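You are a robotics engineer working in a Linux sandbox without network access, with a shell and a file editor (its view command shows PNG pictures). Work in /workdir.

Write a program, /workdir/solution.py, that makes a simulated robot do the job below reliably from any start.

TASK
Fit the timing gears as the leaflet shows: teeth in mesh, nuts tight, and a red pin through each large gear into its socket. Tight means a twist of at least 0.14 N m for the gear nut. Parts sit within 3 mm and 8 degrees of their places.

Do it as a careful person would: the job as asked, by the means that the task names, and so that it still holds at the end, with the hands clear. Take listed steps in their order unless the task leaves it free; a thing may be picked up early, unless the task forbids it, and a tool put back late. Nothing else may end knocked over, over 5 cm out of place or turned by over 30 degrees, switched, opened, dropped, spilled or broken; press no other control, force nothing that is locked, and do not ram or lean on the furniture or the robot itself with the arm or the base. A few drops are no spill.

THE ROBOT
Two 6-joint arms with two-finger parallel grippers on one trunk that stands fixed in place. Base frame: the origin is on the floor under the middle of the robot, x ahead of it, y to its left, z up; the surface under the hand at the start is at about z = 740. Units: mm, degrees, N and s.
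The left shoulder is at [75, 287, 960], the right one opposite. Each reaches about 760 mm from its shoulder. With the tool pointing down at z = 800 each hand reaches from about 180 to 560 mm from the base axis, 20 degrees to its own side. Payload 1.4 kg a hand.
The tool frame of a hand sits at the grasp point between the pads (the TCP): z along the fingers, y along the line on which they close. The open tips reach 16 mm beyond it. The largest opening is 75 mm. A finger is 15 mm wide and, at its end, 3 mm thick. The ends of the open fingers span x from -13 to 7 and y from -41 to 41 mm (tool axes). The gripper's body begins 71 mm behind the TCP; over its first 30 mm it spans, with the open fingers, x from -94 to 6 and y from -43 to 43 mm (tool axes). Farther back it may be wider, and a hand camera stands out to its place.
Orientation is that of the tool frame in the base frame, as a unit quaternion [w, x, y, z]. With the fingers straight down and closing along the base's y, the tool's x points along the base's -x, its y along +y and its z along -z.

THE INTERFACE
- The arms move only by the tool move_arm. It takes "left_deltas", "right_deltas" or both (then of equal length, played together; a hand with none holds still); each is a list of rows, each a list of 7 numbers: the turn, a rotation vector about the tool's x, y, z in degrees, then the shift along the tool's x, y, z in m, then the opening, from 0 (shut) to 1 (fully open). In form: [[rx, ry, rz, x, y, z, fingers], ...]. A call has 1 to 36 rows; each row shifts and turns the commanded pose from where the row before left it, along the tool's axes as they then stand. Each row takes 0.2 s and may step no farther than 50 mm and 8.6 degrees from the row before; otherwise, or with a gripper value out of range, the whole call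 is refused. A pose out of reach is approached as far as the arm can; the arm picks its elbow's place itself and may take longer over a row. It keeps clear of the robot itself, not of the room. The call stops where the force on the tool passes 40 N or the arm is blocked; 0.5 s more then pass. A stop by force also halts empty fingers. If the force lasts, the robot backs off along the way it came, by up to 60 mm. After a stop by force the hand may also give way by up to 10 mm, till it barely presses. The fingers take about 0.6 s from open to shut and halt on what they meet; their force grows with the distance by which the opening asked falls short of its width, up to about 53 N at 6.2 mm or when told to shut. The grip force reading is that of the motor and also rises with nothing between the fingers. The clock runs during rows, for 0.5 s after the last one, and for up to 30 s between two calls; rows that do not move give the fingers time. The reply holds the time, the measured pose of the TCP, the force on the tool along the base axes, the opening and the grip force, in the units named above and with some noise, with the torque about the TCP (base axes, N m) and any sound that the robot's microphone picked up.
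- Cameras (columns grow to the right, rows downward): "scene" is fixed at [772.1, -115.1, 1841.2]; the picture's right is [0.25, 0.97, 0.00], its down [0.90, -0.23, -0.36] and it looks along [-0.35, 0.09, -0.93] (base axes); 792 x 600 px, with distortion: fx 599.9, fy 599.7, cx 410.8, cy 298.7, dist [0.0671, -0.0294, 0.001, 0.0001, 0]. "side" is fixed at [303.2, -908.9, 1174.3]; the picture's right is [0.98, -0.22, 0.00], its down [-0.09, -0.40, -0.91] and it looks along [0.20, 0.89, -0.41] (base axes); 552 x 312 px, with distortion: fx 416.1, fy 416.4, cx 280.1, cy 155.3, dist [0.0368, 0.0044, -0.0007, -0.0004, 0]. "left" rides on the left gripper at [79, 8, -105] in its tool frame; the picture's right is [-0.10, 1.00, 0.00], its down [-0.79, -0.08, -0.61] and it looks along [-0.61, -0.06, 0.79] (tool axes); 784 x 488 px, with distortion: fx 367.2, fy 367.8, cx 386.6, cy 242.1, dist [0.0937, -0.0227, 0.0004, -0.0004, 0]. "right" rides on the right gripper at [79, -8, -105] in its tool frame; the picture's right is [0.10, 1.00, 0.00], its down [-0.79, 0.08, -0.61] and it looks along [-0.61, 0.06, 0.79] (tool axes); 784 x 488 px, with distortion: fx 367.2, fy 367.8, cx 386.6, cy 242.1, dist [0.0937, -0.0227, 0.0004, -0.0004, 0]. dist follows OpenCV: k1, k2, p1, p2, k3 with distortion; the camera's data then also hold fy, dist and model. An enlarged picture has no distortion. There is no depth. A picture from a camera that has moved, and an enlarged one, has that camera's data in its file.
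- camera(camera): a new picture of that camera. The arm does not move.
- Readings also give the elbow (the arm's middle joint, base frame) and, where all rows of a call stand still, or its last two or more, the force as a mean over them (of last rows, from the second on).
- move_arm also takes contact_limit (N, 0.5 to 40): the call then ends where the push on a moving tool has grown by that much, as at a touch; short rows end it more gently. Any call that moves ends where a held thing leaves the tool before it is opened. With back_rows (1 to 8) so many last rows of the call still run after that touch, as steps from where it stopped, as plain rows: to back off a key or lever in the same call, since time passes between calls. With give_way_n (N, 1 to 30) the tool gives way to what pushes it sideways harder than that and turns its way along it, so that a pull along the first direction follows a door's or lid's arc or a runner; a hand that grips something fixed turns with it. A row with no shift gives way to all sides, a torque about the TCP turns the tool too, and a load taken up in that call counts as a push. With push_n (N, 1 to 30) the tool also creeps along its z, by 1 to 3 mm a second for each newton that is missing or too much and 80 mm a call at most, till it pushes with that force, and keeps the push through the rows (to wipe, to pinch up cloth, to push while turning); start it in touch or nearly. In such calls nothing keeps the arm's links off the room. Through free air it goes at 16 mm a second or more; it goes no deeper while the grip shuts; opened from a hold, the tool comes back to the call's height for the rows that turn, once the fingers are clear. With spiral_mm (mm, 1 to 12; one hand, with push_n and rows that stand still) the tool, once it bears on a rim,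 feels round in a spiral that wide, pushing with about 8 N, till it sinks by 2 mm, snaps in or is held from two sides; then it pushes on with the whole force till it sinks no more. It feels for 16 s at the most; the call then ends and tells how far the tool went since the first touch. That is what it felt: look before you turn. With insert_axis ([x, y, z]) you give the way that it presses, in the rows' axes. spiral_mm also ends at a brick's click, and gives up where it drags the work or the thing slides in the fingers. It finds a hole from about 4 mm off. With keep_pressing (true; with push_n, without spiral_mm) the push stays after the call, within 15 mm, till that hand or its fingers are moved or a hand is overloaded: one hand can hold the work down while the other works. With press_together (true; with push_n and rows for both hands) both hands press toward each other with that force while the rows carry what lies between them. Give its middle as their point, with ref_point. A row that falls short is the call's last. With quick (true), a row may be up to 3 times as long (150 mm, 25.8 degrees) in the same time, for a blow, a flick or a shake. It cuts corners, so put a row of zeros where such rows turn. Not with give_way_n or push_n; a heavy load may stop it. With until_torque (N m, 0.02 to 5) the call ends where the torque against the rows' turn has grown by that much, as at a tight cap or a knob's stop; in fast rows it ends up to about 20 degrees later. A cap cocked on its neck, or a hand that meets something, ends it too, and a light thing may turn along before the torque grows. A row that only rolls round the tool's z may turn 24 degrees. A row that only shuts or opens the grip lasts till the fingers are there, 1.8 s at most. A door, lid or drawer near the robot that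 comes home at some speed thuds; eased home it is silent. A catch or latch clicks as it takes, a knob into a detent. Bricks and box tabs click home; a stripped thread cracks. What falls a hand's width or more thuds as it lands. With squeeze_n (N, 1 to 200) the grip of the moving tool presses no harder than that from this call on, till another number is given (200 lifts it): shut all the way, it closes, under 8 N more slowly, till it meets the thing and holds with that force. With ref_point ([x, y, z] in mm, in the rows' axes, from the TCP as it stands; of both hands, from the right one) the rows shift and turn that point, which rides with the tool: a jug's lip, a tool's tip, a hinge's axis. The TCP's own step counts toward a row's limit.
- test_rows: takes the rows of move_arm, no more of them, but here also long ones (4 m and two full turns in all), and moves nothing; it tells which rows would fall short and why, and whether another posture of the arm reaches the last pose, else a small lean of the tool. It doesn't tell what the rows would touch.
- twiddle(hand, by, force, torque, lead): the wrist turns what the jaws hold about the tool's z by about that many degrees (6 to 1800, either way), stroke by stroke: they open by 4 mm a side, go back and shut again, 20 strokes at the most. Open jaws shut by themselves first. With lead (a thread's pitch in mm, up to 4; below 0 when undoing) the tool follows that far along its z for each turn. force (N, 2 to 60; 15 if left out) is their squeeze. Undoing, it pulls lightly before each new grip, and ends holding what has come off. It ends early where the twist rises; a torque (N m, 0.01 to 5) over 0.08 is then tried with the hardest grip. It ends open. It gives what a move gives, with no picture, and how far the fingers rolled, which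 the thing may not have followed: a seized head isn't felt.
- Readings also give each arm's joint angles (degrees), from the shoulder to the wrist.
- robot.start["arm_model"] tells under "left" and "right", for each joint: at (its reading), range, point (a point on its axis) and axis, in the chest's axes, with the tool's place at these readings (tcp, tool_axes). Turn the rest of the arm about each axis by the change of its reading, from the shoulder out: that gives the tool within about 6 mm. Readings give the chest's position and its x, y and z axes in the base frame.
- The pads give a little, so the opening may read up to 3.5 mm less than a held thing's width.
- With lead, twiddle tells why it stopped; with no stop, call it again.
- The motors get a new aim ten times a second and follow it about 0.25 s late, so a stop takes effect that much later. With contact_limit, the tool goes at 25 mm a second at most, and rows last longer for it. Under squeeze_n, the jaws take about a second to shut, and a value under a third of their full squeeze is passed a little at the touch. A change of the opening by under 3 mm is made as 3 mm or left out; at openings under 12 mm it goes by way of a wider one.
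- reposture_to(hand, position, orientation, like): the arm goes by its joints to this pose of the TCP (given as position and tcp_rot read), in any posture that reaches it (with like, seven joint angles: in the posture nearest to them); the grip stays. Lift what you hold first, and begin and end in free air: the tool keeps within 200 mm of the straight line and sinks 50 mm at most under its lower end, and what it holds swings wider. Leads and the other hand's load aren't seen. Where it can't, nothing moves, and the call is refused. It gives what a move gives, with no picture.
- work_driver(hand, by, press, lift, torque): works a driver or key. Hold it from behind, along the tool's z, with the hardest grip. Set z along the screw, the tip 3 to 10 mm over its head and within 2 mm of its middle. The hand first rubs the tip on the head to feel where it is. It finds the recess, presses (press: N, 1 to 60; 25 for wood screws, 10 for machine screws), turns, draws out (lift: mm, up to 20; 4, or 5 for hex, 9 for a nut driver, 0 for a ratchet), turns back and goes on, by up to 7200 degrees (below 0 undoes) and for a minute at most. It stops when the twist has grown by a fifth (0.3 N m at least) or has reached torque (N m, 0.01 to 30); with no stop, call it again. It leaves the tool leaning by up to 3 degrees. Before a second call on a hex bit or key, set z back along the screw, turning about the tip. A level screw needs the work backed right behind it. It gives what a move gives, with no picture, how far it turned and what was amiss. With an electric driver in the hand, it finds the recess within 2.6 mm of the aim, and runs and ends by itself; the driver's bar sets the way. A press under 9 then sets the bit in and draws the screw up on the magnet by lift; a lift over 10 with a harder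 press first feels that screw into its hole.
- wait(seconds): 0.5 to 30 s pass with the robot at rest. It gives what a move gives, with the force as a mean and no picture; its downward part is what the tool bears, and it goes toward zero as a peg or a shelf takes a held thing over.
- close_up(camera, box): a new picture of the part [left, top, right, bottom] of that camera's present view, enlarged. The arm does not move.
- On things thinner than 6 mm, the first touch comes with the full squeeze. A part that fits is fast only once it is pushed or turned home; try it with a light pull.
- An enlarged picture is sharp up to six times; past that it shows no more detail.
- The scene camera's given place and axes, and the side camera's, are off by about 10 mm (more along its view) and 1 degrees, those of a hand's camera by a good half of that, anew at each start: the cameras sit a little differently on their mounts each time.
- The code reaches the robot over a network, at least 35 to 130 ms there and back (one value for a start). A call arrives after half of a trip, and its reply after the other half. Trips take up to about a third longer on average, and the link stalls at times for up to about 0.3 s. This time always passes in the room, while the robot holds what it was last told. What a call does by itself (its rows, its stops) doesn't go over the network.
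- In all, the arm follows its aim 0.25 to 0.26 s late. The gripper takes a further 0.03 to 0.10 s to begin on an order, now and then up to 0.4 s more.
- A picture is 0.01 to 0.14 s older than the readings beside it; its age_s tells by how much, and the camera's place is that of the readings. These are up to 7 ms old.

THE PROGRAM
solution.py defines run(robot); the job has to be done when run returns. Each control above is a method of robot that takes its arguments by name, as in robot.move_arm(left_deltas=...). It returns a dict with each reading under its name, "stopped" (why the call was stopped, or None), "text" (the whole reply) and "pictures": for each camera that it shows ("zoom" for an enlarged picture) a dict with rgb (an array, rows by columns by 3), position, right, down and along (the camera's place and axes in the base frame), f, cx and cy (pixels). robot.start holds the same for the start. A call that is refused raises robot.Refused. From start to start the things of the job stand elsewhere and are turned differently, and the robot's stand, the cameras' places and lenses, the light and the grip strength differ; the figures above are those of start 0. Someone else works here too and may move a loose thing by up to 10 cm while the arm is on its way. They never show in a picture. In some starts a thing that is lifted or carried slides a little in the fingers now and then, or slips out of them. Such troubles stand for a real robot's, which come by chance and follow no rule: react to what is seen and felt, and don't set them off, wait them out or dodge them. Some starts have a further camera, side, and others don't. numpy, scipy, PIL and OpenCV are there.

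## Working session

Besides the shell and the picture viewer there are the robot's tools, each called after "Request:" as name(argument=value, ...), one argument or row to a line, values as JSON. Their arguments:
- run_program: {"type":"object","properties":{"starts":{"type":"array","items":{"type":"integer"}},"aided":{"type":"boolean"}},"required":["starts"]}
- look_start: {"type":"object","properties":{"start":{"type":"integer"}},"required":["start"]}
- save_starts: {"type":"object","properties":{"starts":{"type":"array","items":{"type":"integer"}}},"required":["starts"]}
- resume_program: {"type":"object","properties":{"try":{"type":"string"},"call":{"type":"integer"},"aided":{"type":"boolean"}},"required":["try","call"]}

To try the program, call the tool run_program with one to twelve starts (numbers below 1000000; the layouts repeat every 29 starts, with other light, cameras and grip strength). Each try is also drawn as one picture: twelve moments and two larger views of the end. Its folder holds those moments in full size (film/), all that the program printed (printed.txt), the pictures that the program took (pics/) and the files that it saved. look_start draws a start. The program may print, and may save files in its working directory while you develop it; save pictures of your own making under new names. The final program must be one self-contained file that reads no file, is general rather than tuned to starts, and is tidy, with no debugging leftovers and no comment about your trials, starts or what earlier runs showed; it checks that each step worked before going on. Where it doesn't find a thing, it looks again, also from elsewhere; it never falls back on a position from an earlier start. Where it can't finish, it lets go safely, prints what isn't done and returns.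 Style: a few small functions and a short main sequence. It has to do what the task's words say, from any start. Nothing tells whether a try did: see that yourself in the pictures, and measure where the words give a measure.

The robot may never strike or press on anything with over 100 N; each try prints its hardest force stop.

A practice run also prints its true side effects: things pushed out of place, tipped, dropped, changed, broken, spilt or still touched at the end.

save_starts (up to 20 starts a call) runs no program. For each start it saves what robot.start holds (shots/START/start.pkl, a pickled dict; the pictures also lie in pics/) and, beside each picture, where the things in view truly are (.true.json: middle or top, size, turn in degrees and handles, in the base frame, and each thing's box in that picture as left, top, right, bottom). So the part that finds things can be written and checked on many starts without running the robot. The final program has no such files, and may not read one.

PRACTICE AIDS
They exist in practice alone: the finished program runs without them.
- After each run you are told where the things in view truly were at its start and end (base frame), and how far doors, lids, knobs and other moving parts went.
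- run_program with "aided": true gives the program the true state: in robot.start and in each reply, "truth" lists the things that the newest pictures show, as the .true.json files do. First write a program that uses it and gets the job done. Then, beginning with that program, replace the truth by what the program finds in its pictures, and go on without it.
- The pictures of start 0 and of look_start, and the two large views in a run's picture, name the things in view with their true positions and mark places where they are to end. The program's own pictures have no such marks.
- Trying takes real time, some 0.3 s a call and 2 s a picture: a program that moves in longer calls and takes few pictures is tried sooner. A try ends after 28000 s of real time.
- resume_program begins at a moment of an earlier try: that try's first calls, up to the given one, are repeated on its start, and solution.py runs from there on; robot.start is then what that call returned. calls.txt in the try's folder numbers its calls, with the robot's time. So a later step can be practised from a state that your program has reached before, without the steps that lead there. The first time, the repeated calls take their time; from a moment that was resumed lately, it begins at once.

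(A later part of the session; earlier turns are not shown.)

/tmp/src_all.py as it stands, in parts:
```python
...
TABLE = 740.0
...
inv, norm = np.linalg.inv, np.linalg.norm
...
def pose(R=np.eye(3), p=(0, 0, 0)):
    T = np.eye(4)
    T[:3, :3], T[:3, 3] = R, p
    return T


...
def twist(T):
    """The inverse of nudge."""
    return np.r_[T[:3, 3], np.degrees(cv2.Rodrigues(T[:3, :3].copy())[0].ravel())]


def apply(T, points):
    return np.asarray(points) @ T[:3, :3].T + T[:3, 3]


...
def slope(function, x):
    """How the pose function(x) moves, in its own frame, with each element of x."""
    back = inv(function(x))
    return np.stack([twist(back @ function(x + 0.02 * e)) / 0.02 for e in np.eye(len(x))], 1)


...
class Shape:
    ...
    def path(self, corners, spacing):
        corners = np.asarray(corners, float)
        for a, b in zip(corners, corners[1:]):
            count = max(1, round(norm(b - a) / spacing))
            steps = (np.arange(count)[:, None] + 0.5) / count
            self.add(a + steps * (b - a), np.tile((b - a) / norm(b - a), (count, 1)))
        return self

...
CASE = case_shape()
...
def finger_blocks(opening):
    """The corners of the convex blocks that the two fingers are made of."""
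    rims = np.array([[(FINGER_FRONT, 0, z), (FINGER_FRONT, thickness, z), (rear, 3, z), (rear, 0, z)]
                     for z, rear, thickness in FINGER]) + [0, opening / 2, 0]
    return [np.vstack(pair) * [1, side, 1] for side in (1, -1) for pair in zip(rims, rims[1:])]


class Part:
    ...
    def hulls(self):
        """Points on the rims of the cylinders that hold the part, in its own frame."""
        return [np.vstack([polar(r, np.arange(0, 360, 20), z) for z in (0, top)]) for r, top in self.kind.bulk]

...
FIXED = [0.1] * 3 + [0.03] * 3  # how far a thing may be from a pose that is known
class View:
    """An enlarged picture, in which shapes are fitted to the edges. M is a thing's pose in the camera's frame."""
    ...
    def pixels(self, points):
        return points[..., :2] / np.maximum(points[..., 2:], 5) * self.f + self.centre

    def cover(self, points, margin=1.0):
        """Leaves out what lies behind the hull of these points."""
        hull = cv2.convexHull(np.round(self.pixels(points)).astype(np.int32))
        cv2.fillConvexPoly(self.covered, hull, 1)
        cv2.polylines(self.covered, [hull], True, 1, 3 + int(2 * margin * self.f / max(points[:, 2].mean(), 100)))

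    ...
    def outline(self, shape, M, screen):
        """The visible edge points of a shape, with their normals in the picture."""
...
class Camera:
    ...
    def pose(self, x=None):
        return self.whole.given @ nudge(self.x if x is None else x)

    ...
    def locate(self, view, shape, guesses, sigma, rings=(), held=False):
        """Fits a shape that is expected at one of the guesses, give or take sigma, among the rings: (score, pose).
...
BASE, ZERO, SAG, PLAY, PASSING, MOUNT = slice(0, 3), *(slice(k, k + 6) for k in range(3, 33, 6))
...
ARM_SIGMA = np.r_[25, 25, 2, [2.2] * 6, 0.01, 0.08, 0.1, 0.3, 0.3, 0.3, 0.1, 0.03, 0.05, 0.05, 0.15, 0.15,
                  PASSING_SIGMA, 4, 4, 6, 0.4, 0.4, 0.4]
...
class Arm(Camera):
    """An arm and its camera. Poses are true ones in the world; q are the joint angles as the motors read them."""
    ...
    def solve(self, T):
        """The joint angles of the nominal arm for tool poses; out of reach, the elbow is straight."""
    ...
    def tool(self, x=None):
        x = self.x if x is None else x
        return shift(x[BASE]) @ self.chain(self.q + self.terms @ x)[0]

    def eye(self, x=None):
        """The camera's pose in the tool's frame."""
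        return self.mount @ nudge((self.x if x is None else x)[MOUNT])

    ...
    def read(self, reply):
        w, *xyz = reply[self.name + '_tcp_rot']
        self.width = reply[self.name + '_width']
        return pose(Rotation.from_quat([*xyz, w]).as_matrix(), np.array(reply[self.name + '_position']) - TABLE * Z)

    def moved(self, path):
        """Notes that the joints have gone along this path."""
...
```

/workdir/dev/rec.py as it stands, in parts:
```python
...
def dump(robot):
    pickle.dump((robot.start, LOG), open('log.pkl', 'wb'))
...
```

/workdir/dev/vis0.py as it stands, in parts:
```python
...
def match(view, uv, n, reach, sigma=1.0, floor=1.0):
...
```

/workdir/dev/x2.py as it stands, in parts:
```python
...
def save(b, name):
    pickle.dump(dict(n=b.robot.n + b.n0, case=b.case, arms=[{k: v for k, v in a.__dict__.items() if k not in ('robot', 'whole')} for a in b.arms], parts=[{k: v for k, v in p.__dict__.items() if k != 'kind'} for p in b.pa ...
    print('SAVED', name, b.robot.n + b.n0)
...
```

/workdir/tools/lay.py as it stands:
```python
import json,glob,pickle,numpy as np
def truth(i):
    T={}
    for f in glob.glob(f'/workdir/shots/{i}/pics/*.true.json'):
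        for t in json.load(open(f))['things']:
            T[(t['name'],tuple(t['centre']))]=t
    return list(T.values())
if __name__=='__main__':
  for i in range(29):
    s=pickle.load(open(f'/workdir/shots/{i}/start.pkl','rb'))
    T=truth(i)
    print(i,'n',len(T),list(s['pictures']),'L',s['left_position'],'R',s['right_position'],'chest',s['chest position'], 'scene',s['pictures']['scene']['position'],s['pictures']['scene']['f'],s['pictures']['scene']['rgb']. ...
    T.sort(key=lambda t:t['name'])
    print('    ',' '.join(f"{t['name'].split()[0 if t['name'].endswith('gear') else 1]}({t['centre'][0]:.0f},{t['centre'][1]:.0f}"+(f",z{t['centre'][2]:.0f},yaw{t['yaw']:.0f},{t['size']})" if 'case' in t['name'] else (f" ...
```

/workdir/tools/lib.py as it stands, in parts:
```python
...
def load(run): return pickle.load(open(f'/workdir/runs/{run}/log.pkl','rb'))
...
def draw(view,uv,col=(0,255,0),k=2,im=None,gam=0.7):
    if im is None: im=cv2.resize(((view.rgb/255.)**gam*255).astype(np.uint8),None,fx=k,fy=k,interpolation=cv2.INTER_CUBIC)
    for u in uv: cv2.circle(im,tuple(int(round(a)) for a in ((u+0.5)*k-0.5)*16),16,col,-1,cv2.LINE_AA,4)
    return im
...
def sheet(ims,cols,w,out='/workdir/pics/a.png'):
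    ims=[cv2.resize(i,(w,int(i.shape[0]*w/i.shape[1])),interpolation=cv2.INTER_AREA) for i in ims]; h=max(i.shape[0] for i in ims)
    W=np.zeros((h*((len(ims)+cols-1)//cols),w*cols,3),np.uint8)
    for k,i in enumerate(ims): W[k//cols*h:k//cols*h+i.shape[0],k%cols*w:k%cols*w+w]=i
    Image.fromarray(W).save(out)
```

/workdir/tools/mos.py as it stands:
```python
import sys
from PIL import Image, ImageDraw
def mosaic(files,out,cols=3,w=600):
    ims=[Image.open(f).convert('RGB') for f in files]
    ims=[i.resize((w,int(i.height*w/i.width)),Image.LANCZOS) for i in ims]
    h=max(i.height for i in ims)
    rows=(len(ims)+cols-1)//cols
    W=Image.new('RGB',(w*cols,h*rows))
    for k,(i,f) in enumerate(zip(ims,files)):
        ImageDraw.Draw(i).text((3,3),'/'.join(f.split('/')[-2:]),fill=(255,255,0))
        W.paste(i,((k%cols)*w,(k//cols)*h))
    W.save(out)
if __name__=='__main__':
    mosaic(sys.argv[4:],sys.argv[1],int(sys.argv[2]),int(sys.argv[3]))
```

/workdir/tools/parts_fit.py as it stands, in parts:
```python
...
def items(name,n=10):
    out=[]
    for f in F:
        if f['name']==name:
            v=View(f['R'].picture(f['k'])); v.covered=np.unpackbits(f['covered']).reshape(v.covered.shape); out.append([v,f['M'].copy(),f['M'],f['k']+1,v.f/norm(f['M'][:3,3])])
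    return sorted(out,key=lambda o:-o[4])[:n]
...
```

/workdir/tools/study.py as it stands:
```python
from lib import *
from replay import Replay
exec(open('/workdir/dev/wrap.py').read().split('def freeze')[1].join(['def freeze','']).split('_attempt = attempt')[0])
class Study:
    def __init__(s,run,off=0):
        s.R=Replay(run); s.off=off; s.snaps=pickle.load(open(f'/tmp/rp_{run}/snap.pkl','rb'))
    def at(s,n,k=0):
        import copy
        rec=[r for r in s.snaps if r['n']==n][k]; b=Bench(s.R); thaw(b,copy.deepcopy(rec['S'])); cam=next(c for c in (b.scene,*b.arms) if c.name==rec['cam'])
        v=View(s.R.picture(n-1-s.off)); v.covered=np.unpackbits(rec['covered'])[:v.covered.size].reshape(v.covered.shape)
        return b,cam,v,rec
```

View /workdir/pics/a.png

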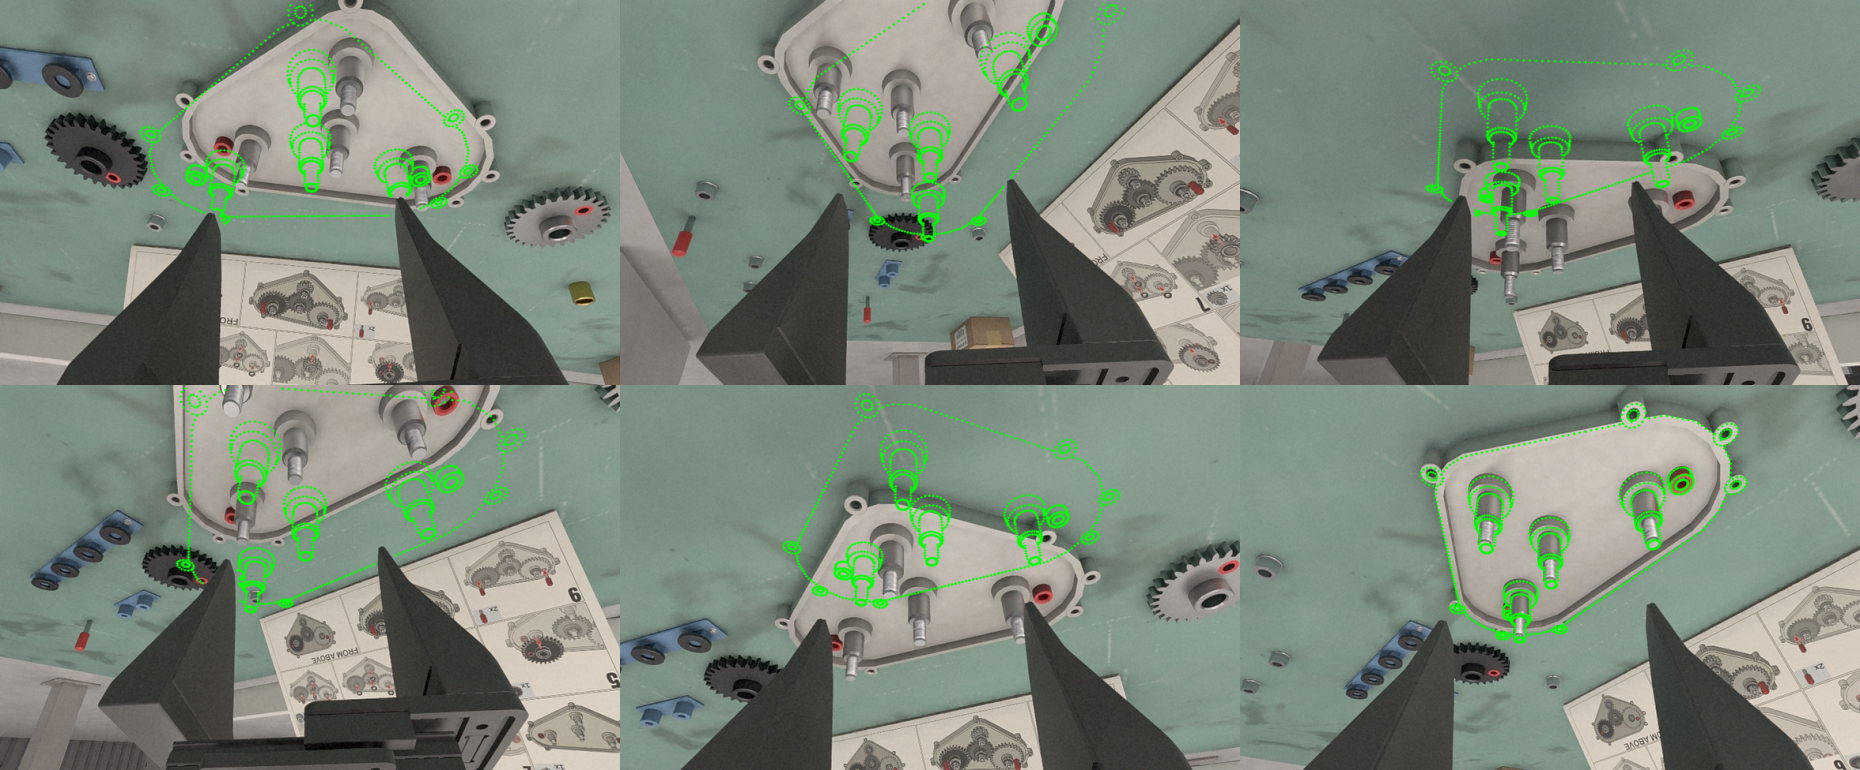

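```bash
cd /workdir/tools; cat > t.py <<'E'
from lib import *
s,L=load('026_start28')
for k in range(29,44):
    n,_,kw,r,_=L[k]
    print(k+1,n,len(kw.get('left_deltas',[])),r.get('t'),r.get('left_position'),r.get('left_joint angles'),r.get('left_wrist_force'),r.get('stopped'))
print(L[32][3]['text'])
print(np.array(L[32][2]['left_deltas'])*[1,1,1,1000,1000,1000,1])
E
python3 t.py
```

```text
30 close_up 0 None None None None None
31 move_arm 35 29.3 [459.9, 41.9, 910.5] [33.0, 44.4, 0.0, 58.0, 65.1, 99.7, 38.7] [-3.2, 1.8, -1.3] None
32 close_up 0 None None None None None
33 move_arm 14 33.0 [516.8, 105.1, 884.5] [24.3, 64.8, 0.0, 26.0, 83.4, 83.4, -42.2] [0.8, 0.0, 0.3] None
34 close_up 0 None None None None None
35 move_arm 19 37.6 [462.2, 101.6, 851.7] [27.5, 31.9, 0.0, 94.0, 30.7, 92.2, -4.6] [1.0, -0.3, -1.1] None
36 close_up 0 None None None None None
37 move_arm 17 41.7 [509.8, 72.9, 850.7] [28.0, 67.8, 0.0, 28.1, 76.2, 92.6, -4.4] [2.2, -1.1, 0.7] None
38 close_up 0 None None None None None
39 move_arm 13 45.1 [439.0, 85.6, 933.1] [31.5, 32.3, 0.0, 73.1, 59.3, 98.7, 12.9] [-3.3, 1.7, -1.0] None
40 close_up 0 None None None None None
41 move_arm 6 47.0 [465.4, 132.1, 921.5] [23.2, 34.8, 0.0, 71.5, 60.4, 85.8, -23.1] [-0.9, -0.1, 0.1] None
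42 close_up 0 None None None None None
43 move_arm 0 48.3 [465.4, 132.1, 921.4] [23.2, 34.9, 0.0, 71.5, 60.4, 85.8, -23.1] [0.1, -0.4, -0.6] None
44 close_up 0 None None None None None
t: 33.0
left_position: [516.8, 105.1, 884.5]
left_tcp_rot: [0.058, 0.549, 0.832, -0.049]
left_wrist_force: [0.8, 0.0, 0.3]
left_ft_torque: [0.02, 0.02, 0.04]
left_width: 74.5
left_finger_force: 0.0
left_joint angles: [24.3, 64.8, 0.0, 26.0, 83.4, 83.4, -42.2]
left_elbow: [296.0, 194.1, 1072.1]
right_position: [138.9, -515.5, 1098.8]
right_tcp_rot: [0.249, 0.546, 0.781, -0.173]
right_wrist_force: [0.2, -0.2, 0.3]
right_ft_torque: [0.03, 0.01, -0.02]
right_width: 74.9
right_finger_force: 0.0
right_joint angles: [-70.0, -25.6, 0.0, 100.4, 69.9, 89.8, -0.1]
right_elbow: [28.0, -211.1, 1198.1]
left joints allow a turn about the tool's z of: [70.0, -10.0]
chest position: [-0.1, -0.1, 960.0]
chest axes: [[1.0, 0.0, 0.0], [0.0, 1.0, 0.0], [0.0, 0.0, 1.0]]
[[ 0.43  1.1   3.56  0.93  4.28  1.3   1.  ]
 [ 0.35  0.59  3.05 -1.67  2.51  1.09  1.  ]
 [ 0.8   1.11  6.09 -3.33  5.33  2.23  1.  ]
 [ 0.94  0.99  6.07 -3.08  5.85  2.25  1.  ]
 [ 1.06  0.86  6.06 -2.76  6.32  2.28  1.  ]
 [ 1.16  0.72  6.05 -2.36  6.72  2.32  1.  ]
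 [ 1.24  0.56  6.03 -1.9   7.05  2.36  1.  ]
 [ 1.31  0.39  6.02 -1.39  7.29  2.4   1.  ]
 [ 1.35  0.22  6.   -0.85  7.44  2.45  1.  ]
 [ 1.36  0.04  5.99 -0.29  7.5   2.5   1.  ]
 [ 1.36 -0.14  5.98  0.27  7.47  2.54  1.  ]
 [ 1.33 -0.31  5.97  0.82  7.34  2.58  1.  ]
 [ 0.64 -0.22  2.98  0.7   3.58  1.28  1.  ]
 [ 0.63 -0.26  2.98  0.83  3.51  1.29  1.  ]]
```

```bash
cd /workdir/tools; cat > t.py <<'E'
from study import *
S=Study('026_start28'); ims=[]
for n in (32,34,36,38,40,42):
    b,cam,v,rec=S.at(n)
    P0=cam.P.copy(); x0=cam.x.copy(); T0=cam.tool()
    cam.P=cam.P+np.diag(ARM_SIGMA**2)
    s,T=cam.locate(v,CASE,[b.case],FIXED)
    print(n,'%.2f'%s,twist(inv(T0)@cam.tool()),(cam.tool()-T0)[:3,3],'dq',cam.terms@(cam.x-x0),'dbase',(cam.x-x0)[:3])
    M=inv(cam.pose())@b.case
    P,_=v.outline(CASE,M,lambda p:np.zeros(len(p),bool))
    ims.append(draw(v,v.pixels(apply(M,P)),k=1))
sheet(ims,3,620)
E
python3 t.py; ls ../runs/026_start28/pics | head -60 | tr '\n' ' '
```

```text
32 0.47 [  6.38 -13.31 -13.56   4.08  -4.33  -4.66] [ -8.03 -14.37  11.44] dq [-0.73 -0.2  -1.65 -4.29 -0.52  2.98] dbase [-32.16  -2.6   -0.52]
34 0.81 [-13.73  10.44 -23.69  -3.27  -4.99   0.33] [12.89 -1.89 26.25] dq [-0.71 -1.85 -1.95 -2.1  -0.75 -0.02] dbase [-4.29  0.61 -0.07]
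36 0.82 [47.16  1.59  8.23  0.47  5.94 -0.09] [-32.46  18.94 -29.69] dq [ 0.03  2.08  2.31  1.55 -0.32  0.04] dbase [-10.14   9.27  -0.05]
38 0.85 [-29.56   3.19 -29.28   0.12  -7.31  -0.32] [20.88 -7.47 35.35] dq [-0.31 -2.52 -2.35 -2.44 -0.35  0.07] dbase [ 0.17  0.81 -0.04]
40 0.85 [38.21 10.94 22.67 -1.2   4.68  0.16] [-24.12  16.66 -35.13] dq [-0.17  3.11  2.25 -0.53 -0.2   0.17] dbase [-15.77  11.06  -0.47]
42 0.81 [ 0.    1.26 -0.73  0.32 -0.46 -0.33] [0.68 1.09 0.69] dq [-0.19 -0.02 -0.07 -0.21 -0.51  0.2 ] dbase [-0.36  1.64 -0.03]
000_left.json 000_left.png 000_right.json 000_right.png 000_scene.json 000_scene.png 000_side.json 000_side.png 004_zoom.json 004_zoom.png 005_zoom.json 005_zoom.png 006_zoom.json 006_zoom.png 007_zoom.json 007_zoom.png 008_zoom.json 008_zoom.png 009_zoom.json 009_zoom.png 010_zoom.json 010_zoom.png 012_zoom.json 012_zoom.png 013_zoom.json 013_zoom.png 014_zoom.json 014_zoom.png 015_zoom.json 015_zoom.png 016_zoom.json 016_zoom.png 017_zoom.json 017_zoom.png 018_zoom.json 018_zoom.png 019_zoom.json 019_zoom.png 020_zoom.json 020_zoom.png 021_zoom.json 021_zoom.png 023_zoom.json 023_zoom.png 024_zoom.json 024_zoom.png 025_zoom.json 025_zoom.png 026_zoom.json 026_zoom.png 027_zoom.json 027_zoom.png 028_zoom.json 028_zoom.png 029_zoom.json 029_zoom.png 031_zoom.json 031_zoom.png 033_zoom.json 033_zoom.png 
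```

View /workdir/pics/a.png

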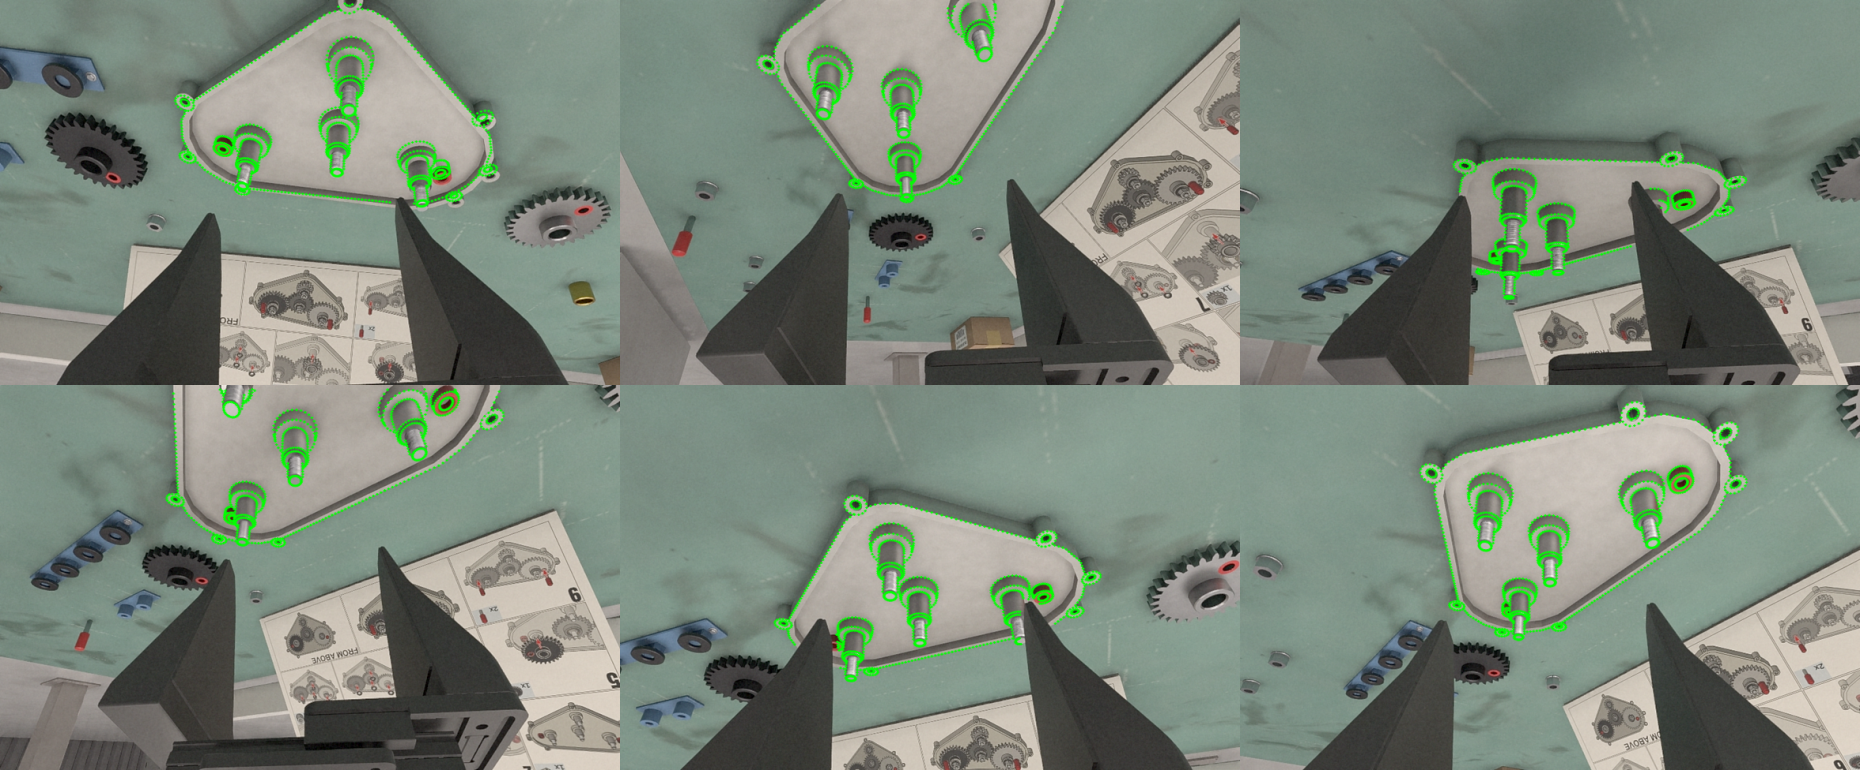

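```bash
cd /workdir; sed -n 30,40p runs/026_start28/calls.txt | cut -c1-150; cat > solution.py <<'E'
import pickle
def run(robot):
    out=[]
    for k in range(14):
        p=robot.close_up(camera='left',box=[0,0,784,488]); out.append(p); print({a:b for a,b in p['pictures']['zoom'].items() if a in('position','age_s')})
        if k in (5,7,9,11):
            r=robot.wait(seconds=0.5 if k<8 else 2); print(r['t'],r['left_position'],r['left_joint angles'],r['left_wrist_force'])
    pickle.dump(out,open('out.pkl','wb'))
E
```

```text
30 21.7 s close_up
31 29.3 s move_arm
32 29.4 s close_up
33 33.0 s move_arm
34 33.1 s close_up
35 37.6 s move_arm
36 37.6 s close_up
37 41.7 s move_arm
38 41.8 s close_up
39 45.1 s move_arm
40 45.1 s close_up
```

Request:
resume_program(
  try="026_start28",
  call=35,
)

```text
start 28: the program ran to its end; ended at 46 s after 18 calls; force stops 0; side effects: none; picture: runs/027_start28/film.png
truly, at the start (base frame, mm): idler bush middle [746.0, 396.0, 752.0], turned -102.0 degrees; idler gear middle [544.0, 455.0, 752.0], turned -55.0 degrees; gear washer middle [515.0, -166.0, 754.0], turned -90.0 degrees; crank gear middle [359.0, 178.0, 752.0], turned -164.0 degrees; gear washer middle [515.0, -222.0, 754.0], turned -90.0 degrees; cam gear middle [616.0, 281.0, 752.0], turned 157.0 degrees; gear washer middle [515.0, -278.0, 754.0], turned -90.0 degrees; pump gear middle [602.0, -177.0, 752.0], turned 14.0 degrees; gear washer middle [515.0, -334.0, 754.0], turned -90.0 degrees; timing pin middle [615.0, -442.0, 766.0], turned 98.0 degrees; timing pin middle [345.0, -211.0, 766.0], turned 78.0 degrees; gear nut middle [401.0, -417.0, 746.0], turned 168.0 degrees; gear nut middle [414.0, -313.0, 746.0], turned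 -14.0 degrees; gear nut middle [711.0, -151.0, 746.0], turned -18.0 degrees; gear nut middle [369.0, -143.0, 746.0], turned -1.0 degrees; timing case middle [525.0, 52.0, 771.0], turned -90.0 degrees
truly, at the end (base frame, mm): idler bush middle [746.0, 396.0, 752.0], turned -102.0 degrees; idler gear middle [544.0, 455.0, 752.0], turned -55.0 degrees; gear washer middle [515.0, -166.0, 754.0], turned -90.0 degrees; crank gear middle [359.0, 178.0, 752.0], turned -164.0 degrees; gear washer middle [515.0, -222.0, 754.0], turned -90.0 degrees; cam gear middle [616.0, 281.0, 752.0], turned 157.0 degrees; gear washer middle [515.0, -278.0, 754.0], turned -90.0 degrees; pump gear middle [602.0, -177.0, 752.0], turned 14.0 degrees; gear washer middle [515.0, -334.0, 754.0], turned -90.0 degrees; timing pin middle [615.0, -442.0, 766.0], turned 98.0 degrees; timing pin middle [345.0, -211.0, 766.0], turned 78.0 degrees; gear nut middle [401.0, -417.0, 746.0], turned 168.0 degrees; gear nut middle [414.0, -313.0, 746.0], turned -14.0 degrees; gear nut middle [711.0, -151.0, 746.0], turned -18.0 degrees; gear nut middle [369.0, -143.0, 746.0], turned -1.0 degrees; timing case middle [525.0, 52.0, 771.0], turned -90.0 degrees
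{'position': array([364.8, 162.3, 916.7]), 'age_s': 0.12}
{'position': array([365. , 161.7, 917.3]), 'age_s': 0.123}
{'position': array([366.8, 160.9, 918.5]), 'age_s': 0.127}
{'position': array([367.1, 160.8, 918.5]), 'age_s': 0.12}
{'position': array([365.8, 161.4, 917.3]), 'age_s': 0.123}
{'position': array([364.9, 162. , 916.7]), 'age_s': 0.116}
39.0 [463.0, 100.2, 852.8] [27.6, 31.9, 0.0, 93.7, 30.7, 92.2, -4.6] [-0.7, 0.6, -1.3]
{'position': array([366.6, 161.4, 918.1]), 'age_s': 0.122}
{'position': array([366.6, 161.4, 918.1]), 'age_s': 0.115}
40.2 [463.1, 100.1, 852.9] [27.6, 31.9, 0.0, 93.7, 30.7, 92.2, -4.6] [-0.8, 0.8, -0.6]
{'position': array([366.7, 161.3, 918.2]), 'age_s': 0.121}
{'position': array([366.7, 161.3, 918.2]), 'age_s': 0.114}
42.9 [463.4, 99.9, 853.2] [27.6, 31.9, 0.0, 93.7, 30.7, 92.2, -4.6] [-0.9, -0.5, -0.8]
{'position': array([366.9, 161.1, 918.4]), 'age_s': 0.115}
{'position': array([366.9, 161.1, 918.4]), 'age_s': 0.118}
45.5 [463.8, 100.0, 853.4] [27.6, 31.9, 0.0, 93.6, 30.7, 92.2, -4.6] [-0.5, 0.4, -0.4]
{'position': array([367.4, 160.7, 918.5]), 'age_s': 0.119}
{'position': array([367.4, 160.7, 918.5]), 'age_s': 0.122}
```

```bash
cd /workdir/tools; cat > t.py <<'E'
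from study import *
S=Study('026_start28'); out=pickle.load(open('/workdir/runs/027_start28/out.pkl','rb'))
for p in out:
    b,cam,v,rec=S.at(36)
    v=View(p['pictures']['zoom']); cam.moved([cam.solve(v.given@inv(cam.mount))])
    for block in finger_blocks(cam.width): v.cover(apply(inv(cam.eye()), block))
    P0=cam.P.copy(); x0=cam.x.copy(); T0=cam.tool()
    cam.P[ZERO,ZERO]+=np.diag([1,2,6,2,1,1])**2
    s,T=cam.locate(v,CASE,[b.case],FIXED)
    print('%.2f'%s,cam.q,(cam.tool()-T0)[:3,3],'dq',cam.terms@(cam.x-x0))
E
python3 t.py
```

```text
0.81 [27.55 32.08 93.9  30.89 92.07 -4.65] [-32.94  19.25 -30.06] dq [-0.29 -0.62  6.87 -0.22 -0.44 -0.24]
0.82 [27.62 32.08 93.73 31.   92.14 -4.6 ] [-33.04  19.76 -30.19] dq [-0.36 -0.69  7.01 -0.28 -0.46 -0.18]
0.81 [27.6  32.11 93.28 31.02 92.13 -4.61] [-34.68  20.29 -31.71] dq [-0.35 -0.71  7.3  -0.23 -0.44 -0.16]
0.83 [27.6  32.12 93.25 30.97 92.12 -4.61] [-31.5   18.6  -28.96] dq [-0.34 -0.68  6.66 -0.18 -0.44 -0.12]
0.82 [27.61 32.14 93.6  30.91 92.12 -4.62] [-25.61  15.85 -23.44] dq [-0.31 -0.63  5.48 -0.09 -0.45 -0.09]
0.84 [27.59 32.15 93.79 30.97 92.12 -4.63] [-22.41  14.09 -20.62] dq [-0.31 -0.63  4.96 -0.23 -0.45 -0.08]
0.82 [27.55 32.05 93.48 30.87 92.1  -4.64] [0.49 2.28 0.05] dq [-0.2  -0.26  0.44 -0.29 -0.39  0.02]
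0.82 [27.55 32.05 93.48 30.87 92.1  -4.64] [0.49 2.25 0.05] dq [-0.2  -0.25  0.43 -0.29 -0.38  0.03]
0.82 [27.56 32.05 93.45 30.87 92.11 -4.64] [0.49 2.28 0.08] dq [-0.19 -0.25  0.42 -0.26 -0.4   0.02]
0.82 [27.56 32.05 93.45 30.87 92.11 -4.64] [0.48 2.26 0.06] dq [-0.19 -0.25  0.43 -0.28 -0.39  0.02]
0.82 [27.57 32.04 93.4  30.87 92.11 -4.63] [0.49 2.26 0.06] dq [-0.19 -0.25  0.43 -0.28 -0.39  0.03]
0.83 [27.57 32.04 93.4  30.87 92.11 -4.63] [0.5  2.27 0.08] dq [-0.19 -0.25  0.43 -0.28 -0.4   0.02]
0.82 [27.59 32.11 93.25 30.87 92.12 -4.62] [0.23 2.55 0.13] dq [-0.21 -0.32  0.52 -0.28 -0.41  0.01]
0.82 [27.59 32.11 93.25 30.87 92.12 -4.62] [0.22 2.53 0.17] dq [-0.21 -0.32  0.5  -0.26 -0.4   0.02]
```

```bash
cd /workdir/tools; cat > t.py <<'E'
from lib import *
import re
class R: pass
rows=[]
for run in sorted(glob.glob('/workdir/runs/026_*')):
    name=os.path.basename(run); s,L=load(name); r=R(); r.start=s; arms={a:Arm(r,a) for a in('left','right')}
    for line in open(run+'/log.txt'):
        m=re.match(r'\[(\d+) t\d+\]\s+case (left|right) ([\d.]+) innov \[(.*)\]',line)
        if not m: continue
        n=int(m[1]); a=arms[m[2]]; p=L[n-1][3]['pictures']['zoom']; k=n-2
        while L[k][0]=='close_up': k-=1
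        axes=np.array([p[k_] for k_ in ('right','down','along')]).T
        T=a.read(L[k][3])@a.mount; d=norm(T[:3,3]+TABLE*Z-p['position'])
        q=a.solve(a.read(L[k][3]))
        rows.append((int(name.split('start')[1]),n,n-1-k,d,float(m[3]),norm(np.array(m[4].split(),float)),p['age_s'],q[2]))
A=np.array(rows); np.save('/tmp/A.npy',A)
A=A[A[:,1]>60]
for lo,hi in ((0,0.15),(0.15,0.25),(0.25,0.4),(0.4,0.7),(0.7,1.2),(1.2,99)):
    B=A[(A[:,3]>=lo)&(A[:,3]<hi)]; print(lo,hi,len(B),'fail %d'%(B[:,4]<0.45).sum(),'innov pct',np.percentile(B[:,5],[50,90,99]))
for s in np.unique(A[:,0]):
    B=A[A[:,0]==s]; print(s,len(B),'age %.3f'%B[:,6].mean(),'fail %d'%(B[:,4]<0.45).sum(),'innov',np.percentile(B[:,5],[50,90,99]),'d',np.percentile(B[:,3],[50,90,99]))
print(A[(A[:,4]<0.45)|(A[:,5]>4)])
E
python3 t.py
```

```text
0 0.15 16 fail 0 innov pct [0.78 1.79 3.19]
0.15 0.25 33 fail 0 innov pct [0.97 1.47 5.64]
0.25 0.4 109 fail 0 innov pct [0.71 1.42 2.55]
0.4 0.7 307 fail 9 innov pct [0.77 1.8  4.34]
0.7 1.2 227 fail 6 innov pct [0.76 1.9  5.19]
1.2 99 76 fail 4 innov pct [0.93 1.88 5.76]
2.0 113 age 0.036 fail 0 innov [0.82 1.4  3.43] d [0.54 1.04 1.52]
4.0 12 age 0.040 fail 1 innov [0.64 1.68 2.87] d [0.64 0.96 2.25]
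5.0 101 age 0.118 fail 0 innov [0.93 2.09 3.37] d [0.66 1.26 1.78]
6.0 52 age 0.039 fail 11 innov [0.68 2.69 6.38] d [0.58 1.06 2.26]
7.0 93 age 0.031 fail 6 innov [1.26 2.63 7.3 ] d [0.78 1.25 1.96]
10.0 26 age 0.030 fail 0 innov [0.66 1.47 2.21] d [0.5  0.85 1.07]
17.0 117 age 0.030 fail 0 innov [0.68 1.49 1.99] d [0.68 1.39 1.67]
20.0 21 age 0.042 fail 0 innov [0.8  1.84 3.3 ] d [0.62 1.3  2.3 ]
23.0 120 age 0.101 fail 0 innov [0.64 1.35 2.17] d [0.62 1.19 2.14]
24.0 14 age 0.033 fail 1 innov [0.64 1.18 5.  ] d [0.54 0.94 1.14]
26.0 99 age 0.038 fail 0 innov [0.71 1.4  5.44] d [0.58 1.27 1.53]
[[ 24.   161.     2.     0.72   0.72   5.56   0.02  34.42]
 [ 24.   185.     1.     0.49   0.18   0.     0.03  19.41]
 [ 26.   156.     2.     0.4    0.86   7.31   0.03  97.34]
 [ 26.   211.     2.     0.77   0.93   5.41   0.02  72.09]
 [  4.   127.     1.     2.41   0.11   0.     0.04  15.34]
 [  5.   532.     2.     0.53   0.9    4.82   0.13  88.47]
 [  6.   236.     2.     2.84   0.17   0.     0.03  60.29]
 [  6.   239.     2.     0.58   0.26   0.     0.05  61.77]
 [  6.   242.     2.     0.82   0.27   0.     0.03  62.12]
 [  6.   246.     2.     0.5    0.29   0.     0.03  61.07]
 [  6.   249.     2.     0.77   0.3    0.     0.04  60.62]
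 [  6.   252.     2.     0.94   0.25   0.     0.03  60.89]
 [  6.   256.     2.     0.79   0.26   0.     0.04  60.36]
 [  6.   259.     2.     0.64   0.28   0.     0.04  60.06]
 [  6.   262.     2.     1.04   0.29   0.     0.06  59.82]
 [  6.   267.     2.     0.81   0.19   0.     0.03  59.98]
 [  6.   312.     2.     1.71   0.83   8.45   0.03  53.49]
 [  6.   395.     2.     0.57   0.5    4.39   0.03  22.06]
 [  6.   402.     1.     0.66   0.41   0.     0.03  20.2 ]
 [  7.    96.     2.     0.81   0.74  10.12   0.02  80.92]
 [  7.   158.     1.     2.07   0.68   4.86   0.02  29.92]
 [  7.   297.     1.     1.25   0.16   0.     0.02  28.86]
 [  7.   340.     2.     0.67   0.51   4.82   0.05  96.95]
 [  7.   430.     1.     0.94   0.66   4.6    0.03  13.76]
 [  7.   521.     2.     0.21   0.82   7.05   0.03  45.42]
 [  7.   671.     1.     0.69   0.42   0.     0.02  85.26]
 [  7.   820.     1.     0.67   0.38   0.     0.02  72.79]
 [  7.   827.     1.     0.45   0.43   0.     0.03  72.75]
 [  7.   834.     1.     0.54   0.36   0.     0.04  72.  ]
 [  7.   886.     1.     1.37   0.33   0.     0.04  13.76]]
```

```bash
cd /workdir; awk -F'[][ ]' '$2>=222 && $2<=270' runs/026_start6/log.txt | cut -c1-200 | head -60; cat > solution.py <<'E'
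import pickle
def run(robot):
    out=[]
    for k in range(10):
        p=robot.close_up(camera='right',box=[0,0,784,488]); out.append(p); print({a:b for a,b in p['pictures']['zoom'].items() if a in('position','age_s')})
        if k in (3,5,7):
            r=robot.wait(seconds=0.5 if k<4 else 2); print(r['t'],r['right_position'],r['right_joint angles'],r['right_wrist_force'])
    pickle.dump(out,open('out.pkl','wb'))
E
```

```text
[224 t281]   inspect right large gear@(314.5 -310.5 -0.1 y94.0 t0.2) 0.85
[224 t281]   plan_move right pick (314.4 -310.6 29.4 y-66.0 t179.8) goal (470.0 -30.0 17.6 y-72.6 t0.0) tool (470.0 -30.0 47.1 y127.4 t180.0) direct True
[226 t282]   inspect right large gear@(314.2 -310.5 -0.1 y94.8 t0.1) 0.87
[228 t284]   inspect right large gear@(314.7 -310.3 -0.3 y95.5 t0.1) 0.86
[230 t288]   grasp_part width 29.1 off [-0.09 -0.1   1.03  0.31  0.16  0.06]
[232 t290]   held 0.85 moved [ 0.32  0.02 -0.26 -0.27 -0.3  -0.19]
[235 t299]   held 0.84 moved [ 0.01  0.01 -0.01 -0.02 -0.08 -0.02]
[236 t299]   case right 0.17 innov [0. 0. 0.]
[236 t299]  > enter  right (470.0 -30.0 17.6 y-72.6 t0.0) 62.00 1.50
[238 t301]   held 0.83 moved [-0.02 -0.01  0.03 -0.05 -0.11 -0.09]
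[239 t301]   case right 0.26 innov [0. 0. 0.]
[239 t301]   height_seen off [0.28 0.68] z 65.5 tilt [-0.23 -0.04] yaw 0.2
[240 t303]   press 0.0 n1 at (28.5 -72.3 64.6 y-72.8 t0.7) F [0.2, 1.7, 2.4]
[241 t303]   held 0.84 moved [-0.01 -0.15  0.29  0.03 -4.87 -3.85]
[242 t303]   case right 0.27 innov [0. 0. 0.]
[242 t303]   height_seen off [1.06 0.87] z 63.9 tilt [ 2.35 -3.57] yaw 4.2
[243 t310]   press 1.5 n27 at (26.5 -72.8 64.9 y-72.9 t0.9) F [-1.2, -0.7, -1.5]
[244 t311]   press 0.0 n1 at (26.9 -72.9 64.8 y-72.8 t1.1) F [-2.0, -1.8, -0.2]
[245 t311]   held 0.84 moved [ 0.01 -0.01  0.03 -0.02 -0.14 -0.09]
[246 t311]   case right 0.29 innov [0. 0. 0.]
[246 t311]   height_seen off [ 0.6  -0.38] z 64.8 tilt [-1.   -0.14] yaw 0.1
[248 t313]   held 0.83 moved [-0.    0.   -0.01  0.    0.02 -0.01]
[249 t313]   case right 0.30 innov [0. 0. 0.]
[249 t313]   height_seen off [-0.12 -0.93] z 66.7 tilt [-0.87  0.01] yaw 0.2
[250 t315]   press 0.0 n1 at (28.5 -71.1 64.9 y-72.6 t1.3) F [0.0, 0.3, -0.2]
[251 t315]   held 0.83 moved [-0.01 -0.    0.02  0.02 -0.25  0.  ]
[252 t315]   case right 0.25 innov [0. 0. 0.]
[252 t315]   height_seen off [1.83 1.25] z 64.7 tilt [-1.17 -0.54] yaw 0.1
[253 t322]   press 1.5 n27 at (27.4 -70.6 65.1 y-72.4 t0.8) F [-0.6, -0.3, -0.5]
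[254 t323]   press 0.0 n1 at (27.7 -70.9 64.7 y-72.7 t1.0) F [-1.3, -0.1, -0.1]
[255 t323]   held 0.83 moved [ 0.   -0.   -0.    0.02 -0.04 -0.03]
[256 t323]   case right 0.26 innov [0. 0. 0.]
[256 t323]   height_seen off [1.36 1.51] z 64.7 tilt [-1.06 -0.43] yaw 0.2
[258 t325]   held 0.83 moved [ 0.01 -0.   -0.02 -0.03  0.01 -0.02]
[259 t325]   case right 0.28 innov [0. 0. 0.]
[259 t325]   height_seen off [-0.05  1.03] z 65.4 tilt [-0.51 -0.35] yaw 0.4
[260 t327]   press 0.0 n1 at (27.2 -71.3 65.3 y-73.1 t0.7) F [-1.0, -1.2, 0.3]
[261 t327]   held 0.83 moved [-0.01  0.    0.01  0.01 -0.03 -0.  ]
[262 t327]   case right 0.29 innov [0. 0. 0.]
[262 t327]   height_seen off [0.8  1.18] z 64.8 tilt [-0.65 -0.44] yaw -0.2
[264 t337]   press 1.5 n27 at (27.7 -71.4 64.5 y-72.8 t0.9) F [0.3, 0.1, 0.3]
[265 t338]   press 0.0 n1 at (28.8 -71.4 65.4 y-72.8 t1.0) F [-0.7, -0.1, 1.0]
[266 t338]   held 0.81 moved [-0.03 -0.    0.04  0.05 -0.34 -0.09]
[267 t338]   case right 0.19 innov [0. 0. 0.]
[267 t338]   height_seen off [2.2  0.71] z 64.7 tilt [-0.87 -0.63] yaw 0.2
[267 t338]   TROUBLE in enter the large gear doesn't go in
[267 t338]  FAILED the large gear doesn't go in
[267 t338]  > free_hands 
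[268 t340]   > set_down  right (280.2 -203.1 0.0 y-180.0 t0.0)
```

Request:
resume_program(
  try="026_start6",
  call=233,
)

```text
start 6: the program ran to its end; ended at 306 s after 13 calls; force stops 0; side effects: tg pump is still touched; picture: runs/028_start6/film.png
truly, at the start (base frame, mm): idler bush middle [294.0, 290.0, 752.0], turned -163.0 degrees; idler gear middle [432.0, 426.0, 752.0], turned 41.0 degrees; gear washer middle [415.0, -166.0, 754.0], turned -90.0 degrees; crank gear middle [416.0, 259.0, 752.0], turned -129.0 degrees; gear washer middle [413.0, -217.0, 754.0], turned -90.0 degrees; cam gear middle [562.0, 266.0, 752.0], turned 70.0 degrees; gear washer middle [415.0, -278.0, 754.0], turned -90.0 degrees; pump gear middle [297.0, -299.0, 752.0], turned 93.0 degrees; gear washer middle [415.0, -334.0, 754.0], turned -90.0 degrees; timing pin middle [548.0, 48.0, 766.0], turned 7.0 degrees; timing pin middle [373.0, -220.0, 766.0], turned 135.0 degrees; gear nut middle [501.0, -408.0, 746.0], turned -171.0 degrees; gear nut middle [693.0, -271.0, 746.0], turned 70.0 degrees; gear nut middle [301.0, -401.0, 746.0], turned -61.0 degrees; gear nut middle [321.0, -125.0, 746.0], turned -41.0 degrees; timing case middle [425.0, 52.0, 771.0], turned -90.0 degrees
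truly, at the end (base frame, mm): idler bush middle [430.0, 50.0, 770.0], turned -172.0 degrees; idler gear middle [430.0, 50.0, 770.0], turned -12.0 degrees; gear washer middle [415.0, -166.0, 754.0], turned -90.0 degrees; crank gear middle [416.0, 259.0, 752.0], turned -129.0 degrees; gear washer middle [413.0, -217.0, 754.0], turned -90.0 degrees; cam gear middle [456.0, 122.0, 770.0], turned 66.0 degrees; gear washer middle [415.0, -278.0, 754.0], turned -90.0 degrees; pump gear middle [460.0, -35.0, 828.0], turned -77.0 degrees; gear washer middle [415.0, -334.0, 754.0], turned -90.0 degrees; timing pin middle [548.0, 48.0, 766.0], turned 7.0 degrees; timing pin middle [373.0, -220.0, 766.0], turned 135.0 degrees; gear nut middle [501.0, -408.0, 746.0], turned -171.0 degrees; gear nut middle [693.0, -271.0, 746.0], turned 70.0 degrees; gear nut middle [301.0, -401.0, 746.0], turned -61.0 degrees; gear nut middle [321.0, -125.0, 746.0], turned -41.0 degrees; timing case middle [425.0, 52.0, 771.0], turned -90.0 degrees
{'position': array([497.7, -86.8, 958.7]), 'age_s': 0.024}
{'position': array([497.6, -86.8, 958.6]), 'age_s': 0.035}
{'position': array([497.6, -86.7, 958.7]), 'age_s': 0.035}
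{'position': array([497.3, -86.4, 958.7]), 'age_s': 0.035}
299.8 [455.4, -22.6, 851.5] [40.8, 50.8, 0.0, 61.2, 64.9, 91.6, -81.5] [0.6, -0.4, -5.4]
{'position': array([497.5, -86.9, 958.3]), 'age_s': 0.039}
{'position': array([497.5, -86.9, 958.3]), 'age_s': 0.04}
302.6 [455.4, -22.6, 851.5] [40.8, 50.8, 0.0, 61.2, 64.9, 91.6, -81.5] [-0.3, 0.2, -3.6]
{'position': array([497.5, -86.9, 958.3]), 'age_s': 0.038}
{'position': array([497.5, -86.9, 958.3]), 'age_s': 0.049}
305.4 [455.4, -22.6, 851.5] [40.8, 50.8, 0.0, 61.2, 64.9, 91.6, -81.5] [0.1, 0.3, -4.4]
{'position': array([497.5, -86.8, 958.3]), 'age_s': 0.048}
{'position': array([497.5, -86.8, 958.3]), 'age_s': 0.048}
```

```bash
cd /workdir/tools; cat > t.py <<'E'
from study import *
S=Study('026_start6'); out=pickle.load(open('/workdir/runs/028_start6/out.pkl','rb'))
for p in out[::3]:
    b,cam,v,rec=S.at(236)
    v=View(p['pictures']['zoom']); cam.moved([cam.solve(v.given@inv(cam.mount))])
    for block in finger_blocks(cam.width): v.cover(apply(inv(cam.eye()), block))
    for hull in cam.part.hulls(): v.cover(apply(inv(cam.eye()) @ cam.hold, hull))
    P0=cam.P.copy(); x0=cam.x.copy(); T0=cam.tool()
    cam.P[ZERO,ZERO]+=np.diag([2,2,2,2,2,2])**2
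    s,T=cam.locate(v,CASE,[b.case],FIXED,rec['rings'])
    print('%.2f'%s,cam.q,(cam.tool()-T0)[:3,3],'dq',cam.terms@(cam.x-x0))
b,cam,v,rec=S.at(236)
print(cam.x[:3],cam.x[ZERO],cam.x[SAG],cam.x[PLAY],cam.x[PASSING],cam.x[MOUNT]); print(np.sqrt(np.diag(cam.P)))
G=slope(cam.tool,cam.x); print(np.sqrt(np.diag(G@cam.P@G.T)))
for r in S.snaps:
    if r['cam']=='right' and r['n']<240 and r['S']: c=r['S']['cams'][2]; print(r['n'],r['name'],r['held'],'%.2f'%r['out'][0],c['q'],c['x'][:9],c['x'][MOUNT])
E
python3 t.py
```

```text
0.77 [ 40.84  50.68  61.38  64.68  91.51 -81.47] [  6.07 -11.58  -4.06] dq [-1.52  1.03 -0.9   1.1   0.15  0.58]
0.76 [ 40.91  50.6   61.53  64.55  91.51 -81.44] [  6.17 -11.71  -4.1 ] dq [-1.54  1.07 -0.97  1.18  0.15  0.55]
0.77 [ 40.85  50.66  61.52  64.6   91.51 -81.46] [  6.23 -11.38  -3.69] dq [-1.51  1.02 -0.97  1.14  0.16  0.57]
0.77 [ 40.86  50.68  61.48  64.62  91.51 -81.46] [  6.2  -11.34  -3.64] dq [-1.5   1.03 -1.01  1.18  0.17  0.57]
[ 22.61 -12.25  -0.99] [ 0.9   1.42 -2.08  2.99 -0.9  -2.35] [ 0.   -0.04  0.12 -0.05 -0.06  0.  ] [ 0.11  0.01 -0.06 -0.04  0.   -0.13] [ 0.   -0.   -0.    0.   -0.02 -0.  ] [ 0.61  2.35 -0.25  0.74 -0.1   0.07]
[1.87 2.03 1.47 0.36 0.5  0.55 0.38 0.19 0.38 0.01 0.03 0.09 0.22 0.3  0.3  0.06 0.03 0.04 0.04 0.11 0.06 0.1  0.06 0.08 0.12 0.14 0.15 0.38 0.55 0.64 0.1  0.12 0.09]
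[2.8  2.33 2.47 0.42 0.19 0.44]
40 other True 0.98 [-70.53 -25.24  99.82  70.04  90.2   -0.55] [0. 0. 0. 0. 0. 0. 0. 0. 0.] [0. 0. 0. 0. 0. 0.]
42 other True 0.95 [-70.48 -25.28  99.84  70.03  90.21  -0.57] [0. 0. 0. 0. 0. 0. 0. 0. 0.] [ 0.44  2.63 -0.09  0.86 -0.07  0.08]
46 case False 0.81 [ 36.72  40.33  65.06  61.92  80.34 -39.3 ] [0. 0. 0. 0. 0. 0. 0. 0. 0.] [ 0.58  2.71 -0.11  0.91 -0.11  0.1 ]
48 case False 0.83 [ 49.01  41.41  68.28  56.23 100.66  42.21] [ 27.06 -12.13   0.32   0.11  -0.23   0.52   2.22  -0.48  -1.2 ] [ 0.56  2.72 -0.11  0.92 -0.1   0.1 ]
50 case False 0.77 [ 45.09  20.32 109.43  17.    91.85   4.17] [ 21.41 -10.45   0.16  -0.46   0.37  -1.13   3.03  -0.32  -1.81] [ 0.51  2.5  -0.12  0.81 -0.07  0.08]
52 case False 0.82 [44.46 66.77 27.68 76.89 90.49  4.59] [26.04 -9.49 -1.86 -0.26  0.68  0.17  2.8  -0.32 -1.71] [ 0.58  2.41 -0.13  0.77 -0.1   0.08]
224 large gear False 0.85 [ -7.25   3.62 135.31  37.31  90.25  60.55] [ 23.6  -15.21  -0.81   0.07   2.24  -1.59   3.46  -0.22  -1.4 ] [ 0.7   2.31 -0.15  0.72 -0.14  0.08]
226 large gear False 0.87 [ -9.79   5.01 134.66  38.05  90.86  58.61] [ 22.05 -10.51  -1.69   0.42   1.54  -2.06   3.19  -0.78  -1.78] [ 0.68  2.24 -0.28  0.74 -0.1   0.08]
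228 large gear False 0.86 [ -9.89  13.1  139.17  25.36  90.86  58.28] [ 21.97 -11.17  -1.8    0.68   1.51  -2.1    3.16  -0.88  -2.08] [ 0.67  2.24 -0.2   0.75 -0.09  0.08]
232 large gear True 0.85 [ -9.54   3.86 132.53  40.87  90.92  58.36] [ 22.62 -12.33  -1.03   0.89   1.43  -2.07   2.98  -0.9   -2.34] [ 0.66  2.33 -0.37  0.75 -0.09  0.07]
235 large gear True 0.84 [ 40.83  51.23  60.49  65.31  91.49 -83.16] [ 22.61 -12.26  -0.99   0.9    1.42  -2.08   2.99  -0.9   -2.35] [ 0.61  2.35 -0.26  0.74 -0.09  0.07]
236 case False 0.17 [ 40.91  51.22  60.52  65.27  91.51 -83.13] [ 22.61 -12.25  -0.99   0.9    1.42  -2.08   2.99  -0.9   -2.35] [ 0.61  2.35 -0.25  0.74 -0.1   0.07]
238 large gear True 0.83 [ 40.67  51.96  62.11  62.78  91.53 -83.21] [ 22.61 -12.25  -0.99   0.9    1.42  -2.08   2.99  -0.9   -2.35] [ 0.61  2.35 -0.25  0.74 -0.1   0.07]
239 case False 0.26 [ 40.74  51.99  62.1   62.8   91.53 -83.2 ] [ 22.61 -12.26  -1.     0.9    1.42  -2.08   2.99  -0.9   -2.35] [ 0.61  2.35 -0.26  0.75 -0.1   0.07]
```

```bash
cd /workdir/runs/026_start7; python3 ../../tools/mos.py /workdir/pics/a.png 3 620 ov/0057_1.jpg ov/0059_1.jpg ov/0297_1.jpg ov/0340_1.jpg ov/0671_1.jpg ov/0820_1.jpg ov/0827_1.jpg ov/0834_1.jpg ov/0886_1.jpg
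```

```text
(no output)
```

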